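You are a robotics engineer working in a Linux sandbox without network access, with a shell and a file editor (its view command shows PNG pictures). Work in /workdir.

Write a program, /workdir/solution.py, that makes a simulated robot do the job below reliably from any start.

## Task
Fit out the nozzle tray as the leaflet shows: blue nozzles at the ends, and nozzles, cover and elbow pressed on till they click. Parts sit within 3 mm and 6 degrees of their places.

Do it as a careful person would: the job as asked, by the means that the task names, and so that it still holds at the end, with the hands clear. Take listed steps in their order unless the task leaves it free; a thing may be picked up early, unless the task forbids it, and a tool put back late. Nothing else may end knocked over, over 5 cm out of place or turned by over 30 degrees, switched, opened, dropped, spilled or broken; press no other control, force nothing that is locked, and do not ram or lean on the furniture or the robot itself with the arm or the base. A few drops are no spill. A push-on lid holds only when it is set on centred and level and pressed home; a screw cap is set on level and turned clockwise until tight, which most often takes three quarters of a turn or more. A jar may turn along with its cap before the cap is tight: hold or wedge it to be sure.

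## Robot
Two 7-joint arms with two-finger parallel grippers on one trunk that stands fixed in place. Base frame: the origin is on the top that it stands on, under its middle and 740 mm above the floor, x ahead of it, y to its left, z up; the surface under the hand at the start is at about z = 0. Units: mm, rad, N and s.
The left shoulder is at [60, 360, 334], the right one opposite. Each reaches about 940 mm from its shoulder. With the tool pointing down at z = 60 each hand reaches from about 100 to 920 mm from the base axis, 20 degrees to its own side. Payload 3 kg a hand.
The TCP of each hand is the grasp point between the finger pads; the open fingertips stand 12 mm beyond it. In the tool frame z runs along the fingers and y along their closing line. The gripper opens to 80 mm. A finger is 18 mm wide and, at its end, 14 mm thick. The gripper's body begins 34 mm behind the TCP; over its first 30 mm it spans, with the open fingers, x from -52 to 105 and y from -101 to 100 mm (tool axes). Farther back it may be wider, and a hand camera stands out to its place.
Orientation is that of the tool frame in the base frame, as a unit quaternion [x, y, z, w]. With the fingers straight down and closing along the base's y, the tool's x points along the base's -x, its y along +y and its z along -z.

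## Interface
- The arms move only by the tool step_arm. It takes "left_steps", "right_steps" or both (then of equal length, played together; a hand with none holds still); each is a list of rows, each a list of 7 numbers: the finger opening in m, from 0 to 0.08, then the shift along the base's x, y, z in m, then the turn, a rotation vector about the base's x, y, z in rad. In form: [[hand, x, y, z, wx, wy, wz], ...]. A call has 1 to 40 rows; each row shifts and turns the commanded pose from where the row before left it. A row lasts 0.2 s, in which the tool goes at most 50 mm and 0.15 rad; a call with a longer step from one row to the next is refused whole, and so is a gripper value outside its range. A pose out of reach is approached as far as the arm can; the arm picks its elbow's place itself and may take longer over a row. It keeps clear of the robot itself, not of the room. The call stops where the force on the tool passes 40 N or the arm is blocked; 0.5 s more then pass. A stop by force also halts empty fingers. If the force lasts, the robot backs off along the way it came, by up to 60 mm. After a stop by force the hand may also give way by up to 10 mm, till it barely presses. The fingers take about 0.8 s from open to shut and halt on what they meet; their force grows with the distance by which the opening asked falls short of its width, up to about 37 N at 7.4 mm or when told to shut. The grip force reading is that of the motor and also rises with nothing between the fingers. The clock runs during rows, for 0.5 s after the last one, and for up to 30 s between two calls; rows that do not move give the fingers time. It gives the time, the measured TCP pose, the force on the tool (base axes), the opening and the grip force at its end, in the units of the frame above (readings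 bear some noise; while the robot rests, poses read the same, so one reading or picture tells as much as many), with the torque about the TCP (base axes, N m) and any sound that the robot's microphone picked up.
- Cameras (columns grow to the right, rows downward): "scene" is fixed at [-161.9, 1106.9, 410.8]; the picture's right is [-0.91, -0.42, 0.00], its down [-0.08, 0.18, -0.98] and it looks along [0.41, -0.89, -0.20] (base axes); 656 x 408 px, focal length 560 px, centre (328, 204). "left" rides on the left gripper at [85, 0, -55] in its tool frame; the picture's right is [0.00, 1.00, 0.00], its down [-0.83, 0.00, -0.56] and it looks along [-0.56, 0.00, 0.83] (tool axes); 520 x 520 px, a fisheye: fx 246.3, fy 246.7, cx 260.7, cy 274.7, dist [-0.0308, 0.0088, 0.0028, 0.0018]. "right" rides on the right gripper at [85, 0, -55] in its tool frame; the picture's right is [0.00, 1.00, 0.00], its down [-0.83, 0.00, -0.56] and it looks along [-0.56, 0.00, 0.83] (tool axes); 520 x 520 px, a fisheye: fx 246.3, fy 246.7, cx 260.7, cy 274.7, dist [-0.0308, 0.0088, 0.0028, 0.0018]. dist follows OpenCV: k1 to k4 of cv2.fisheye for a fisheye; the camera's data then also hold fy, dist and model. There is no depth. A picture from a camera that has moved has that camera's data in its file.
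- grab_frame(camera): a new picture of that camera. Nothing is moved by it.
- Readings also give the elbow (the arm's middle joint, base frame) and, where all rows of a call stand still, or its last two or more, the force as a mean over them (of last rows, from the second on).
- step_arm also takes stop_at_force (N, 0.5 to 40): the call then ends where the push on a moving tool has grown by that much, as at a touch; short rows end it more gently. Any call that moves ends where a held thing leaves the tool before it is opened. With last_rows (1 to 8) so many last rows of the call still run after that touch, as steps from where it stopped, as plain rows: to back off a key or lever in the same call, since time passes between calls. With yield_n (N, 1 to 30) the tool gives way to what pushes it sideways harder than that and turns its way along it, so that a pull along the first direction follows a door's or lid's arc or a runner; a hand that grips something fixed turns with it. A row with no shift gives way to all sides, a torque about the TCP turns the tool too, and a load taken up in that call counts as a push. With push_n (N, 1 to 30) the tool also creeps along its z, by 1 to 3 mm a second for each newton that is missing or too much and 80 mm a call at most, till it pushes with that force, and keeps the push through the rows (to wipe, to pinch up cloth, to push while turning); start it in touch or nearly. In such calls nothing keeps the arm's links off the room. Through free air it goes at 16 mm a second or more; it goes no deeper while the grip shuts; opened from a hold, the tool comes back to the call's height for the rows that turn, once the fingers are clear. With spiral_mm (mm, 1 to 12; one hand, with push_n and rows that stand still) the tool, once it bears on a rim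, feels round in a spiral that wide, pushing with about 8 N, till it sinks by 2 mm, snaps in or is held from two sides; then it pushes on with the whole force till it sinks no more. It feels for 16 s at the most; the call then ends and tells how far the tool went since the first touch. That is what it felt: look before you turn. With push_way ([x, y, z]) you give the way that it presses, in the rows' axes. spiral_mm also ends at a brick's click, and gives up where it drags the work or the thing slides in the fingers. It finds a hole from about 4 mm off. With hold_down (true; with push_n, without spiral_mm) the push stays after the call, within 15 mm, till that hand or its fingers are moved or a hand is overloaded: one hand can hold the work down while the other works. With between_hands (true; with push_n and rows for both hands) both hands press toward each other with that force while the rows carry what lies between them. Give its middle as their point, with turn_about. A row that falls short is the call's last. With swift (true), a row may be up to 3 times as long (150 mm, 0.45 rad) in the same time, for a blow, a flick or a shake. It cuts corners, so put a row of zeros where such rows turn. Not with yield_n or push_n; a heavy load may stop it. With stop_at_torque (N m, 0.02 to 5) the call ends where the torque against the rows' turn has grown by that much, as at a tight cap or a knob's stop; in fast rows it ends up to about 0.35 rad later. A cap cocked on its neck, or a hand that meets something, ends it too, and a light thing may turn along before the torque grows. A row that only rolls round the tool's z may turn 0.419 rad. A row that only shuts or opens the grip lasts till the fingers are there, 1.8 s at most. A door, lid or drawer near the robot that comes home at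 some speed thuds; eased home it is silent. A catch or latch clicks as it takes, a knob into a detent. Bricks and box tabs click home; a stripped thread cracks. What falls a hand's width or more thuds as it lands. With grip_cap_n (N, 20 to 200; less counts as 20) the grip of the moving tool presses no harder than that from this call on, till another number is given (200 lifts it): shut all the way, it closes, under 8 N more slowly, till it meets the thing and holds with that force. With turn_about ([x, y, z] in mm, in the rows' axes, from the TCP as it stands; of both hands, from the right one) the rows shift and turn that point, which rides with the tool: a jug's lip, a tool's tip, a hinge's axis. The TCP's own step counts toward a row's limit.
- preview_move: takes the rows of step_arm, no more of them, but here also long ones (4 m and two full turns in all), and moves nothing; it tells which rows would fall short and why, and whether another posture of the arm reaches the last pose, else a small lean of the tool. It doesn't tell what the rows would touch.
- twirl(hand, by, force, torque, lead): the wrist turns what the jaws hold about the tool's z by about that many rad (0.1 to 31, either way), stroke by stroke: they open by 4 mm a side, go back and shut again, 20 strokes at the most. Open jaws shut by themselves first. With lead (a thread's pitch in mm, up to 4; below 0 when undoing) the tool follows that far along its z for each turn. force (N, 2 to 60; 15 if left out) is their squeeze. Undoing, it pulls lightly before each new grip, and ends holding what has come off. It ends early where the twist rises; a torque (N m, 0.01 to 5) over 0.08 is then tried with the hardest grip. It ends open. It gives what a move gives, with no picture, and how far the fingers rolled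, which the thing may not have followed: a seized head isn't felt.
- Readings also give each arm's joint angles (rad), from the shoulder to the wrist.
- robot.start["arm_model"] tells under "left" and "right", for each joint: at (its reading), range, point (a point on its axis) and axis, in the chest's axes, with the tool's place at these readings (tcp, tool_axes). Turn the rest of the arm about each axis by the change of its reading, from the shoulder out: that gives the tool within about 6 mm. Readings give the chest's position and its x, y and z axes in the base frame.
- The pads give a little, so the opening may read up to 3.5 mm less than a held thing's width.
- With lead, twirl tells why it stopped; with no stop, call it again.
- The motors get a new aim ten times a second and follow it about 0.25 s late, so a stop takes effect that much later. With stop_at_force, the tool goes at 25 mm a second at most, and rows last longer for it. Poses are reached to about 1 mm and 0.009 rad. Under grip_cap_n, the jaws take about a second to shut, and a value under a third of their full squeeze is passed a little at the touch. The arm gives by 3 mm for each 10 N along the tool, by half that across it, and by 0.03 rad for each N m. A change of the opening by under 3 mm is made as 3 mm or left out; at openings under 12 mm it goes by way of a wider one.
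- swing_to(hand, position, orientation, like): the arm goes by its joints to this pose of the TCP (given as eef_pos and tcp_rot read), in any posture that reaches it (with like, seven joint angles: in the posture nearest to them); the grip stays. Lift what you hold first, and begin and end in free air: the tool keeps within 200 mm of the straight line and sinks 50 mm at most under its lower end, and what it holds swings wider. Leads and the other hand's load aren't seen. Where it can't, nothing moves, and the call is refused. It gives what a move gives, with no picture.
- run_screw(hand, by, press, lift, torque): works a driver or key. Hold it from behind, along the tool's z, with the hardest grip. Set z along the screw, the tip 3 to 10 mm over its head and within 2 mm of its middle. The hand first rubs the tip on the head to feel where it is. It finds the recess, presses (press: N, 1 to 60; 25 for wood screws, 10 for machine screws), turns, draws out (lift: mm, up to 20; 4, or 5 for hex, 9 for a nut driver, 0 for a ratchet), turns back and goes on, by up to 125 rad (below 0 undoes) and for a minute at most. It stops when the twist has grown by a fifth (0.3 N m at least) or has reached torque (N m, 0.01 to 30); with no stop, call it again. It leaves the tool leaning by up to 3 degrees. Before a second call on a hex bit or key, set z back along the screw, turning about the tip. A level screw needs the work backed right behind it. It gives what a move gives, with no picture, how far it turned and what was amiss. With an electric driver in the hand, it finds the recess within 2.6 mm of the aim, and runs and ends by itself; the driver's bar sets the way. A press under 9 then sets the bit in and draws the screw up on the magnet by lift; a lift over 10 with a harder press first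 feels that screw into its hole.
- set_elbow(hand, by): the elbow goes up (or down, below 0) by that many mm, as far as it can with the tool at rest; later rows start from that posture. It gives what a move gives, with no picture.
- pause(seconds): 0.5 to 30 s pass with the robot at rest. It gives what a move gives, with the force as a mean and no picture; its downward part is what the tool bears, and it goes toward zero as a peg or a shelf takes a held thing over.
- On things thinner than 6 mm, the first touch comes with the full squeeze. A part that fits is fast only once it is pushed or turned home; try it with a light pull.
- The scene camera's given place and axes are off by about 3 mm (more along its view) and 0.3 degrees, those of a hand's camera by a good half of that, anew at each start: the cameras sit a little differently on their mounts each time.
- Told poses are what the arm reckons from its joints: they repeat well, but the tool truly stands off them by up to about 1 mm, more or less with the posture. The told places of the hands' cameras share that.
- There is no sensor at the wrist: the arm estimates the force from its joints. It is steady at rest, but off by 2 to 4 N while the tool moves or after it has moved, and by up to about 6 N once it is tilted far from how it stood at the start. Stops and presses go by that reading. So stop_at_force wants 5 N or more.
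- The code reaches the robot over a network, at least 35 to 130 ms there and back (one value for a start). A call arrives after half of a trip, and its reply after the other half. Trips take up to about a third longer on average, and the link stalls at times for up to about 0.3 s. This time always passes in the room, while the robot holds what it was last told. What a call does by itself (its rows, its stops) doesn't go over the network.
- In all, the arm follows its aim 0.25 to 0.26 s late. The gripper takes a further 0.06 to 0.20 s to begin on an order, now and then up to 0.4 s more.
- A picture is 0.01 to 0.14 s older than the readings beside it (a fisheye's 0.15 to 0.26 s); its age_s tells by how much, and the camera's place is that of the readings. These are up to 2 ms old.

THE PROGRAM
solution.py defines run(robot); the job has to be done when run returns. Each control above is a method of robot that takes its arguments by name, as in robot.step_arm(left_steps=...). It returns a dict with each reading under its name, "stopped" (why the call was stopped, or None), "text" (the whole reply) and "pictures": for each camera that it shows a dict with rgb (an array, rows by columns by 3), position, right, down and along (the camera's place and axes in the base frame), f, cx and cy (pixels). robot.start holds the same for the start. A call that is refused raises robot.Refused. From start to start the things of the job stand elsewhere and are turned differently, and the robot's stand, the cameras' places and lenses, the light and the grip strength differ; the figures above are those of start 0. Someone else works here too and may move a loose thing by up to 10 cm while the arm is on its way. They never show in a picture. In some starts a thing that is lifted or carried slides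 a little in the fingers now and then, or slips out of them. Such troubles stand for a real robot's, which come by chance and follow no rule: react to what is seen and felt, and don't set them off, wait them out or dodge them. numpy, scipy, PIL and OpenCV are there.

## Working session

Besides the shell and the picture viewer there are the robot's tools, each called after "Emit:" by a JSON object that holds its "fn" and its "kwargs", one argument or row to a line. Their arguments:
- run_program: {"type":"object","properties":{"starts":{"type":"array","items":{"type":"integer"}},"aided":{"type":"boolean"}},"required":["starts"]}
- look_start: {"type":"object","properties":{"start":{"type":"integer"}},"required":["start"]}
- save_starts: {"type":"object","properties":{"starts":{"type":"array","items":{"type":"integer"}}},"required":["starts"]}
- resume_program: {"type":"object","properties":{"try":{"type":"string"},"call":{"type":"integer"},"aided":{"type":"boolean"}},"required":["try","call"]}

Start 0 reads:
time_s: 0.0
left_eef_pos: [570.3, 290.7, 332.5]
left_tcp_rot: [0.0, 1.0, 0.0, 0.0]
left_ft_force: [0.0, 0.0, 0.0]
left_ft_torque: [0.0, 0.0, 0.0]
left_finger_gap: 79.9
left_grasp_force: 0.1
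left_joint angles: [0.08, -0.096, 0.054, 2.18, 0.005, 1.058, 0.131]
left_elbow: [111.0, 351.0, 655.8]
right_eef_pos: [475.8, -218.5, 372.9]
right_tcp_rot: [0.0, 1.0, 0.0, 0.0]
right_ft_force: [0.0, 0.0, 0.1]
right_ft_torque: [0.0, 0.0, 0.0]
right_finger_gap: 79.9
right_grasp_force: 0.0
right_joint angles: [0.131, -0.365, 0.178, 2.342, 0.068, 1.159, 0.271]
right_elbow: [22.1, -350.1, 658.0]
chest position: [0.1, -0.1, 334.1]
chest axes: [[1.0, 0.0, 0.0], [0.0, 1.0, 0.0], [0.0, 0.0, 1.0]]
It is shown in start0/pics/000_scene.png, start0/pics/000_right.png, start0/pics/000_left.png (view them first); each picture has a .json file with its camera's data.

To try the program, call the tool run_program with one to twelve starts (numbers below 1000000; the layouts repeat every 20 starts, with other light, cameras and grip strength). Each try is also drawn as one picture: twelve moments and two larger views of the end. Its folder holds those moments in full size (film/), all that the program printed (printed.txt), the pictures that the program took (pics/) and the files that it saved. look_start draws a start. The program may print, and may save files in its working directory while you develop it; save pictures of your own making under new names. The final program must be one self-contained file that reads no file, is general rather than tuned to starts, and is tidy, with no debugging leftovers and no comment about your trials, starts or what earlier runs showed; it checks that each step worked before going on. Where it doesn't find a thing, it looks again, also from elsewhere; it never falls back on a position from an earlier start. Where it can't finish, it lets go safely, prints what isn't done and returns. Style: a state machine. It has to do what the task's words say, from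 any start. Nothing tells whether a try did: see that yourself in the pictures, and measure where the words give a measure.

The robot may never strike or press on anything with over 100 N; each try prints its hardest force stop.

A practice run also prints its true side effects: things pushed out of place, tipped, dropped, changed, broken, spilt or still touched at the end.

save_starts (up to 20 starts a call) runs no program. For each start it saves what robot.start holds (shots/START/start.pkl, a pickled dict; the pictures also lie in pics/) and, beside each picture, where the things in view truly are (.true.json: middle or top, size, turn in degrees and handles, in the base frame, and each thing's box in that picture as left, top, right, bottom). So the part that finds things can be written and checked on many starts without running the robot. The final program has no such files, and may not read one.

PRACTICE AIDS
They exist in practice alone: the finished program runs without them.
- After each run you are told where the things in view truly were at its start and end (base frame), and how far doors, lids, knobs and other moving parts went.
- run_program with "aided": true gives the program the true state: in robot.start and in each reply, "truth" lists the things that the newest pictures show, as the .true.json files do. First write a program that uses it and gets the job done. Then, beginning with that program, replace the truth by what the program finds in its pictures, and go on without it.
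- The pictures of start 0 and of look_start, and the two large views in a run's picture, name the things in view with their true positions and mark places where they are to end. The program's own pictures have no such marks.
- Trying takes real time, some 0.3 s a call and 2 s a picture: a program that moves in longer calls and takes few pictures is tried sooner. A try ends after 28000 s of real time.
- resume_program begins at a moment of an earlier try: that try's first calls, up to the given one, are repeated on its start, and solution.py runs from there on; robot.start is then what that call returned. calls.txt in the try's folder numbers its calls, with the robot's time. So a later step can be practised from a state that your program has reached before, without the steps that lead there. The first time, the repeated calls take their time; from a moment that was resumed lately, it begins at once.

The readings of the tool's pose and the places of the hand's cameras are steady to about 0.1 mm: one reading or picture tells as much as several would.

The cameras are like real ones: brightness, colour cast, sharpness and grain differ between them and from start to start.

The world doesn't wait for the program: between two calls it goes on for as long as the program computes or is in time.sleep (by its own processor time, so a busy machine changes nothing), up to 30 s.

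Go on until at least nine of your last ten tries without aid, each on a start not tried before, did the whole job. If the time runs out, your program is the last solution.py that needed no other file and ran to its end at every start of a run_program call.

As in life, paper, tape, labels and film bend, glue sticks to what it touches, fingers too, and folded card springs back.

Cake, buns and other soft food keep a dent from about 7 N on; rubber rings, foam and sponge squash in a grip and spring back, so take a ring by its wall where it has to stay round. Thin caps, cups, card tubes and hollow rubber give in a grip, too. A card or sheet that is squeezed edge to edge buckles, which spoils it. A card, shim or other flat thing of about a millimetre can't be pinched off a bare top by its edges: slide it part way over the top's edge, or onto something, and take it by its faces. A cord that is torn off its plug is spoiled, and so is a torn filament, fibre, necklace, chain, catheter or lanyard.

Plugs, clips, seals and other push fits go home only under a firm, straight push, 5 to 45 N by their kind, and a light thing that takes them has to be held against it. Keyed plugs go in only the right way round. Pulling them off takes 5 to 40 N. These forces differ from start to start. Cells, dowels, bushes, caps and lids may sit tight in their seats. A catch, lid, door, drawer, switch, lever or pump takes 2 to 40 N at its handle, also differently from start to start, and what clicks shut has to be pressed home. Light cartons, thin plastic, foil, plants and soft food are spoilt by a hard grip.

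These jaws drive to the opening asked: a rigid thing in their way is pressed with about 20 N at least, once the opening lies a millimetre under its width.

```bash
cd /workdir; ls -laR . | head -60; cat start0/pics/*.json; nproc; free -g; python3 -c "import cv2, scipy, numpy; print(cv2.__version__, scipy.__version__, numpy.__version__)"
```

```text
.:
total 16
drwxr-xr-x  4 agent agent 4096 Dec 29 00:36 .
drwxr-xr-x 22 root  root  4096 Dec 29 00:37 ..
drwxr-xr-x  2 agent agent 4096 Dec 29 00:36 pics
drwxr-xr-x  3 agent agent 4096 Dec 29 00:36 start0

./pics:
total 8
drwxr-xr-x 2 agent agent 4096 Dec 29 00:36 .
drwxr-xr-x 4 agent agent 4096 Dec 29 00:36 ..

./start0:
total 12
drwxr-xr-x 3 agent agent 4096 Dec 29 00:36 .
drwxr-xr-x 4 agent agent 4096 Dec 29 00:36 ..
drwxr-xr-x 2 agent agent 4096 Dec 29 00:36 pics

./start0/pics:
total 1076
drwxr-xr-x 2 agent agent   4096 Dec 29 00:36 .
drwxr-xr-x 3 agent agent   4096 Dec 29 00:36 ..
-rw-r--r-- 1 agent agent    269 Jan  1  1970 000_left.json
-rw-r--r-- 1 agent agent 319210 Jan  1  1970 000_left.png
-rw-r--r-- 1 agent agent    271 Jan  1  1970 000_right.json
-rw-r--r-- 1 agent agent 377832 Jan  1  1970 000_right.png
-rw-r--r-- 1 agent agent    194 Jan  1  1970 000_scene.json
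-rw-r--r-- 1 agent agent 379518 Jan  1  1970 000_scene.png
{"position": [484.6, 290.6, 387.1], "right": [0.0005, 1.0, 0.0001], "down": [0.8267, -0.0005, 0.5625], "along": [0.5625, -0.0002, -0.8268], "f": 246.3, "cx": 260.7, "cy": 274.7, "fy": 246.7, "dist": [-0.0308, 0.0088, 0.0028, 0.0018], "model": "fisheye", "age_s": 0.188}{"position": [391.1, -219.5, 427.8], "right": [-0.0003, 1.0, -0.0007], "down": [0.8259, 0.0006, 0.5638], "along": [0.5638, -0.0004, -0.8259], "f": 246.3, "cx": 260.7, "cy": 274.7, "fy": 246.7, "dist": [-0.0308, 0.0088, 0.0028, 0.0018], "model": "fisheye", "age_s": 0.216}{"position": [-161.9, 1106.9, 410.8], "right": [-0.9083, -0.4184, 0.0], "down": [-0.0835, 0.1813, -0.9799], "along": [0.41, -0.89, -0.1996], "f": 560.5, "cx": 328.0, "cy": 204.0, "age_s": 0.044}2
               total        used        free      shared  buff/cache   available
Mem:               3           0           3           0           0           3
Swap:              0           0           0
4.12.0 1.16.1 2.3.5
```

View /workdir/start0/pics/000_scene.png

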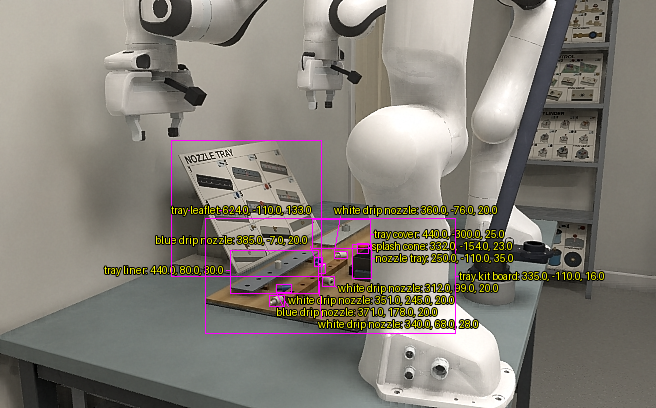

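View /workdir/start0/pics/000_right.png

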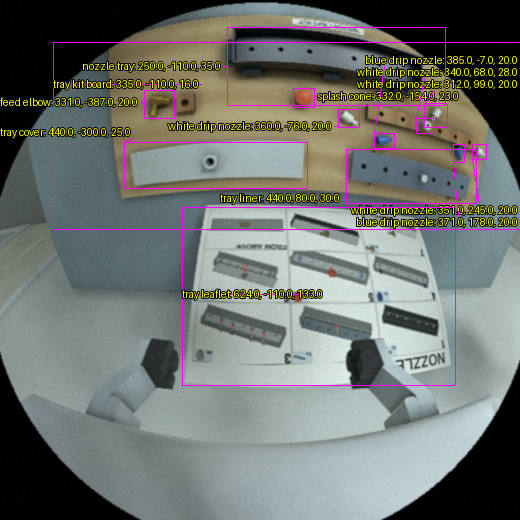

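View /workdir/start0/pics/000_left.png

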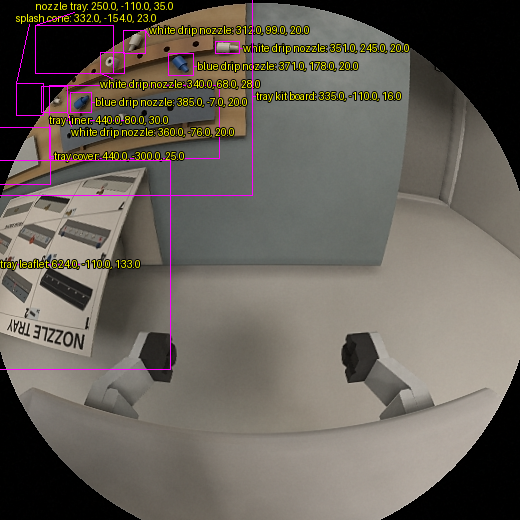

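Emit:
{"fn": "save_starts", "kwargs": {
  "starts": [0,1,2,3,4,5,6,7,8,9,10,11,12,13,14,15,16,17,18,19]
}}

```text
shots/0: start.pkl, pics/000_scene.true.json, pics/000_right.true.json, pics/000_left.true.json
shots/1: start.pkl, pics/000_scene.true.json, pics/000_right.true.json, pics/000_left.true.json
shots/2: start.pkl, pics/000_scene.true.json, pics/000_right.true.json, pics/000_left.true.json
shots/3: start.pkl, pics/000_scene.true.json, pics/000_right.true.json, pics/000_left.true.json
shots/4: start.pkl, pics/000_scene.true.json, pics/000_right.true.json, pics/000_left.true.json
shots/5: start.pkl, pics/000_scene.true.json, pics/000_right.true.json, pics/000_left.true.json
shots/6: start.pkl, pics/000_scene.true.json, pics/000_right.true.json, pics/000_left.true.json
shots/7: start.pkl, pics/000_scene.true.json, pics/000_right.true.json, pics/000_left.true.json
shots/8: start.pkl, pics/000_scene.true.json, pics/000_right.true.json, pics/000_left.true.json
shots/9: start.pkl, pics/000_scene.true.json, pics/000_right.true.json, pics/000_left.true.json
shots/10: start.pkl, pics/000_scene.true.json, pics/000_right.true.json, pics/000_left.true.json
shots/11: start.pkl, pics/000_scene.true.json, pics/000_right.true.json, pics/000_left.true.json
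shots/12: start.pkl, pics/000_scene.true.json, pics/000_right.true.json, pics/000_left.true.json
shots/13: start.pkl, pics/000_scene.true.json, pics/000_right.true.json, pics/000_left.true.json
shots/14: start.pkl, pics/000_scene.true.json, pics/000_right.true.json, pics/000_left.true.json
shots/15: start.pkl, pics/000_scene.true.json, pics/000_right.true.json, pics/000_left.true.json
shots/16: start.pkl, pics/000_scene.true.json, pics/000_right.true.json, pics/000_left.true.json
shots/17: start.pkl, pics/000_scene.true.json, pics/000_right.true.json, pics/000_left.true.json
shots/18: start.pkl, pics/000_scene.true.json, pics/000_right.true.json, pics/000_left.true.json
shots/19: start.pkl, pics/000_scene.true.json, pics/000_right.true.json, pics/000_left.true.json
```

Emit:
{"fn": "look_start", "kwargs": {
  "start": 1
}}

```text
time_s: 0.0
left_eef_pos: [575.0, 262.6, 291.0]
left_tcp_rot: [0.0, 1.0, 0.0, 0.0]
left_ft_force: [-0.2, 0.2, 0.1]
left_ft_torque: [-0.02, 0.0, -0.02]
left_finger_gap: 80.0
left_grasp_force: 0.1
left_joint angles: [0.112, -0.024, 0.075, 2.21, 0.002, 0.956, 0.187]
left_elbow: [132.9, 346.0, 652.0]
right_eef_pos: [522.5, -200.6, 293.7]
right_tcp_rot: [0.0, 1.0, 0.0, 0.0]
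right_ft_force: [0.0, 0.0, 0.0]
right_ft_torque: [0.01, 0.0, 0.0]
right_finger_gap: 80.0
right_grasp_force: 0.1
right_joint angles: [0.25, -0.129, 0.082, 2.323, 0.014, 0.946, 0.321]
right_elbow: [97.9, -342.9, 658.0]
chest position: [0.0, 0.0, 333.8]
chest axes: [[1.0, 0.0, 0.0], [0.0, 1.0, 0.0], [0.0, 0.0, 1.0]]
pictures: runs/002_start1/pics/000_scene.png, runs/002_start1/pics/000_right.png, runs/002_start1/pics/000_left.png
```

```bash
cd /workdir; cat shots/0/pics/000_right.true.json; echo; cat shots/0/pics/000_scene.true.json; echo; ls -R shots/0 runs; python3 -c "
import pickle
d=pickle.load(open('shots/0/start.pkl','rb'))
for k,v in d.items():
    if k=='pictures':
        for c,p in v.items(): print(c,{a:(b if a!='rgb' else b.shape) for a,b in p.items()})
    else: print(k,repr(v))
"
```

```text
{"time_s": 0.0, "things": [{"name": "tray liner", "centre": [440.0, 80.0, 30.0], "size": [292.0, 54.0, 20.0], "yaw": -90.0, "tilt": 0, "foot_top_z": [20.0, 40.0], "box": [346, 149, 476, 203]}, {"name": "splash cone", "centre": [332.0, -154.0, 23.0], "size": [28.0, 28.0, 22.0], "yaw": 41.0, "tilt": 0, "foot_top_z": [12.0, 34.0], "box": [293, 88, 314, 107]}, {"name": "white drip nozzle", "centre": [351.0, 245.0, 20.0], "size": [16.0, 16.0, 30.0], "yaw": 82.0, "tilt": 90, "foot_top_z": [12.0, 28.0], "box": [472, 144, 486, 159]}, {"name": "white drip nozzle", "centre": [312.0, 99.0, 20.0], "size": [16.0, 16.0, 30.0], "yaw": -26.0, "tilt": 90, "foot_top_z": [12.0, 28.0], "box": [424, 103, 447, 127]}, {"name": "blue drip nozzle", "centre": [371.0, 178.0, 20.0], "size": [16.0, 16.0, 30.0], "yaw": 35.0, "tilt": 90, "foot_top_z": [12.0, 28.0], "box": [453, 144, 464, 162]}, {"name": "white drip nozzle", "centre": [340.0, 68.0, 28.0], "size": [16.0, 16.0, 30.0], "yaw": -90.0, "tilt":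 0, "foot_top_z": [13.0, 43.0], "box": [416, 118, 433, 133]}, {"name": "white drip nozzle", "centre": [360.0, -76.0, 20.0], "size": [16.0, 16.0, 30.0], "yaw": 59.0, "tilt": 90, "foot_top_z": [12.0, 28.0], "box": [338, 109, 359, 127]}, {"name": "blue drip nozzle", "centre": [385.0, -7.0, 20.0], "size": [16.0, 16.0, 30.0], "yaw": 105.0, "tilt": 90, "foot_top_z": [12.0, 28.0], "box": [374, 133, 394, 148]}, {"name": "tray cover", "centre": [440.0, -300.0, 25.0], "size": [300.0, 62.0, 25.0], "yaw": -90.0, "tilt": 0, "foot_top_z": [12.0, 37.0], "box": [124, 142, 307, 188]}, {"name": "feed elbow", "centre": [331.0, -387.0, 20.0], "size": [38.0, 18.0, 36.0], "yaw": -18.0, "tilt": 90, "foot_top_z": [10.0, 30.0], "box": [144, 90, 174, 118]}, {"name": "tray leaflet", "centre": [624.0, -110.0, 133.0], "size": [420.0, 193.0, 265.0], "yaw": -91.0, "tilt": 0, "foot_top_z": [0.0, 265.0], "box": [182, 207, 455, 385]}, {"name": "tray kit board", "centre": [335.0, -110.0, 16.0], "size": [760.0, 320.0, 32.0], "yaw": -90.0, "tilt": 0, "foot_top_z": [0.0, 32.0], "box": [53, 42, 534, 229]}, {"name": "nozzle tray", "centre": [250.0, -110.0, 35.0], "size": [300.0, 62.0, 46.0], "yaw": -90.0, "tilt": 0, "foot_top_z": [12.0, 58.0], "box": [227, 27, 445, 105]}]}
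{"time_s": 0.0, "things": [{"name": "tray liner", "centre": [440.0, 80.0, 30.0], "size": [292.0, 54.0, 20.0], "yaw": -90.0, "tilt": 0, "foot_top_z": [20.0, 40.0], "box": [230, 250, 318, 293]}, {"name": "splash cone", "centre": [332.0, -154.0, 23.0], "size": [28.0, 28.0, 22.0], "yaw": 41.0, "tilt": 0, "foot_top_z": [12.0, 34.0], "box": [357, 243, 368, 253]}, {"name": "white drip nozzle", "centre": [351.0, 245.0, 20.0], "size": [16.0, 16.0, 30.0], "yaw": 82.0, "tilt": 90, "foot_top_z": [12.0, 28.0], "box": [269, 295, 284, 306]}, {"name": "white drip nozzle", "centre": [312.0, 99.0, 20.0], "size": [16.0, 16.0, 30.0], "yaw": -26.0, "tilt": 90, "foot_top_z": [12.0, 28.0], "box": [322, 276, 334, 286]}, {"name": "blue drip nozzle", "centre": [371.0, 178.0, 20.0], "size": [16.0, 16.0, 30.0], "yaw": 35.0, "tilt": 90, "foot_top_z": [12.0, 28.0], "box": [276, 284, 291, 292]}, {"name": "white drip nozzle", "centre": [340.0, 68.0, 28.0], "size": [16.0, 16.0, 30.0], "yaw": -90.0, "tilt": 0, "foot_top_z": [13.0, 43.0], "box": [318, 263, 325, 273]}, {"name": "white drip nozzle", "centre": [360.0, -76.0, 20.0], "size": [16.0, 16.0, 30.0], "yaw": 59.0, "tilt": 90, "foot_top_z": [12.0, 28.0], "box": [334, 251, 347, 258]}, {"name": "blue drip nozzle", "centre": [385.0, -7.0, 20.0], "size": [16.0, 16.0, 30.0], "yaw": 105.0, "tilt": 90, "foot_top_z": [12.0, 28.0], "box": [314, 257, 322, 266]}, {"name": "tray cover", "centre": [440.0, -300.0, 25.0], "size": [300.0, 62.0, 25.0], "yaw": -90.0, "tilt": 0, "foot_top_z": [12.0, 37.0], "box": [312, 219, 370, 248]}, {"name": "feed elbow", "centre": [331.0, -387.0, 20.0], "size": [38.0, 18.0, 36.0], "yaw": -18.0, "tilt": 90, "foot_top_z": [10.0, 30.0]}, {"name": "tray leaflet", "centre": [624.0, -110.0, 133.0], "size": [420.0, 193.0, 265.0], "yaw": -91.0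, "tilt": 0, "foot_top_z": [0.0, 265.0], "box": [171, 140, 321, 276]}, {"name": "tray kit board", "centre": [335.0, -110.0, 16.0], "size": [760.0, 320.0, 32.0], "yaw": -90.0, "tilt": 0, "foot_top_z": [0.0, 32.0], "box": [205, 218, 455, 333]}, {"name": "nozzle tray", "centre": [250.0, -110.0, 35.0], "size": [300.0, 62.0, 46.0], "yaw": -90.0, "tilt": 0, "foot_top_z": [12.0, 58.0], "box": [352, 244, 371, 278]}]}
runs:
002_start1

runs/002_start1:
pics

runs/002_start1/pics:
000_left.json
000_left.png
000_right.json
000_right.png
000_scene.json
000_scene.png

shots/0:
pics
start.pkl

shots/0/pics:
000_left.json
000_left.png
000_left.true.json
000_right.json
000_right.png
000_right.true.json
000_scene.json
000_scene.png
000_scene.true.json
stopped None
text 'time_s: 0.0\nleft_eef_pos: [570.3, 290.7, 332.5]\nleft_tcp_rot: [0.0, 1.0, 0.0, 0.0]\nleft_ft_force: [0.0, 0.0, 0.0]\nleft_ft_torque: [0.0, 0.0, 0.0]\nleft_finger_gap: 79.9\nleft_grasp_force: 0.1\nleft_joint angles: [0.08, -0.096, 0.054, 2.18, 0.005, 1.058, 0.131]\nleft_elbow: [111.0, 351.0, 655.8]\nright_eef_pos: [475.8, -218.5, 372.9]\nright_tcp_rot: [0.0, 1.0, 0.0, 0.0]\nright_ft_force: [0.0, 0.0, 0.1]\nright_ft_torque: [0.0, 0.0, 0.0]\nright_finger_gap: 79.9\nright_grasp_force: 0.0\nright_joint angles: [0.131, -0.365, 0.178, 2.342, 0.068, 1.159, 0.271]\nright_elbow: [22.1, -350.1, 658.0]\nchest position: [0.1, -0.1, 334.1]\nchest axes: [[1.0, 0.0, 0.0], [0.0, 1.0, 0.0], [0.0, 0.0, 1.0]]'
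time_s 0.0
left_eef_pos [570.3, 290.7, 332.5]
left_tcp_rot [0.0, 1.0, 0.0, 0.0]
left_ft_force [0.0, 0.0, 0.0]
left_ft_torque [0.0, 0.0, 0.0]
left_finger_gap 79.9
left_grasp_force 0.1
left_joint angles [0.08, -0.096, 0.054, 2.18, 0.005, 1.058, 0.131]
left_elbow [111.0, 351.0, 655.8]
right_eef_pos [475.8, -218.5, 372.9]
right_tcp_rot [0.0, 1.0, 0.0, 0.0]
right_ft_force [0.0, 0.0, 0.1]
right_ft_torque [0.0, 0.0, 0.0]
right_finger_gap 79.9
right_grasp_force 0.0
right_joint angles [0.131, -0.365, 0.178, 2.342, 0.068, 1.159, 0.271]
right_elbow [22.1, -350.1, 658.0]
chest position [0.1, -0.1, 334.1]
chest axes [[1.0, 0.0, 0.0], [0.0, 1.0, 0.0], [0.0, 0.0, 1.0]]
scene {'position': array([-161.9, 1106.9,  410.8]), 'right': array([-0.9083, -0.4184,  0.    ]), 'down': array([-0.0835,  0.1813, -0.9799]), 'along': array([ 0.41  , -0.89  , -0.1996]), 'f': 560.5, 'cx': 328.0, 'cy': 204.0, 'age_s': 0.044, 'rgb': (408, 656, 3)}
right {'position': array([ 391.1, -219.5,  427.8]), 'right': array([-3.e-04,  1.e+00, -7.e-04]), 'down': array([8.259e-01, 6.000e-04, 5.638e-01]), 'along': array([ 5.638e-01, -4.000e-04, -8.259e-01]), 'f': 246.3, 'cx': 260.7, 'cy': 274.7, 'fy': 246.7, 'dist': array([-0.0308,  0.0088,  0.0028,  0.0018]), 'model': 'fisheye', 'age_s': 0.216, 'rgb': (520, 520, 3)}
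left {'position': array([484.6, 290.6, 387.1]), 'right': array([5.e-04, 1.e+00, 1.e-04]), 'down': array([ 8.267e-01, -5.000e-04,  5.625e-01]), 'along': array([ 5.625e-01, -2.000e-04, -8.268e-01]), 'f': 246.3, 'cx': 260.7, 'cy': 274.7, 'fy': 246.7, 'dist': array([-0.0308,  0.0088,  0.0028,  0.0018]), 'model': 'fisheye', 'age_s': 0.188, 'rgb': (520, 520, 3)}
arm_model {'left': {'at': [0.08011, -0.09547, 0.05358, 2.17992, 0.00559, 1.05784, 0.13107], 'range': [[-2.86234, 2.86234], [-1.72788, 1.72788], [-2.86234, 2.86234], [0.10472, 3.03687], [-2.86234, 2.86234], [-0.57596, 3.12414], [-3.64774, 2.07694]], 'point': [[60.0, 360.0, 0.0], [60.0, 360.0, 0.0], [30.0, 362.4, 314.6], [111.4, 351.4, 322.4], [483.1, 302.1, 205.6], [483.1, 302.1, 205.6], [570.3, 290.7, 98.5]], 'axis': [[0.0, 0.0, -1.0], [0.0801, 0.9968, 0.0], [0.095, -0.0076, -0.9955], [0.1331, 0.9911, 0.0051], [-0.8635, 0.1134, 0.4915], [0.1304, 0.9915, 0.0002], [0.0008, -0.0003, 1.0]], 'slides': [False, False, False, False, False, False, False], 'tcp': [570.2, 290.7, -1.5], 'tool_axes': [[-1.0, -0.0004, 0.0008], [-0.0004, 1.0, 0.0003], [-0.0008, 0.0003, -1.0]]}, 'right': {'at': [0.13073, -0.36425, 0.1789, 2.34293, 0.06877, 1.1582, 0.26983], 'range': [[-2.86234, 2.86234], [-1.72788, 1.72788], [-2.86234, 2.86234], [0.10472, 3.03687], [-2.86234, 2.86234], [-0.57596, 3.12414], [-3.64774, 2.07694]], 'point': [[60.0, -360.0, 0.0], [60.0, -360.0, 0.0], [-51.6, -374.7, 295.3], [21.7, -350.2, 324.2], [391.0, -241.9, 245.8], [391.0, -241.9, 245.8], [475.8, -218.5, 138.8]], 'axis': [[0.0, 0.0, 1.0], [-0.1304, 0.9915, 0.0], [-0.3532, -0.0465, 0.9344], [-0.2932, 0.954, -0.0634], [0.8829, 0.2447, -0.4007], [-0.2673, 0.9636, -0.0004], [0.0004, -0.0003, -1.0]], 'slides': [False, False, False, False, False, False, False], 'tcp': [475.8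, -218.5, 38.8], 'tool_axes': [[-1.0, -0.0008, -0.0004], [-0.0008, 1.0, -0.0003], [0.0004, -0.0003, -1.0]]}}
```

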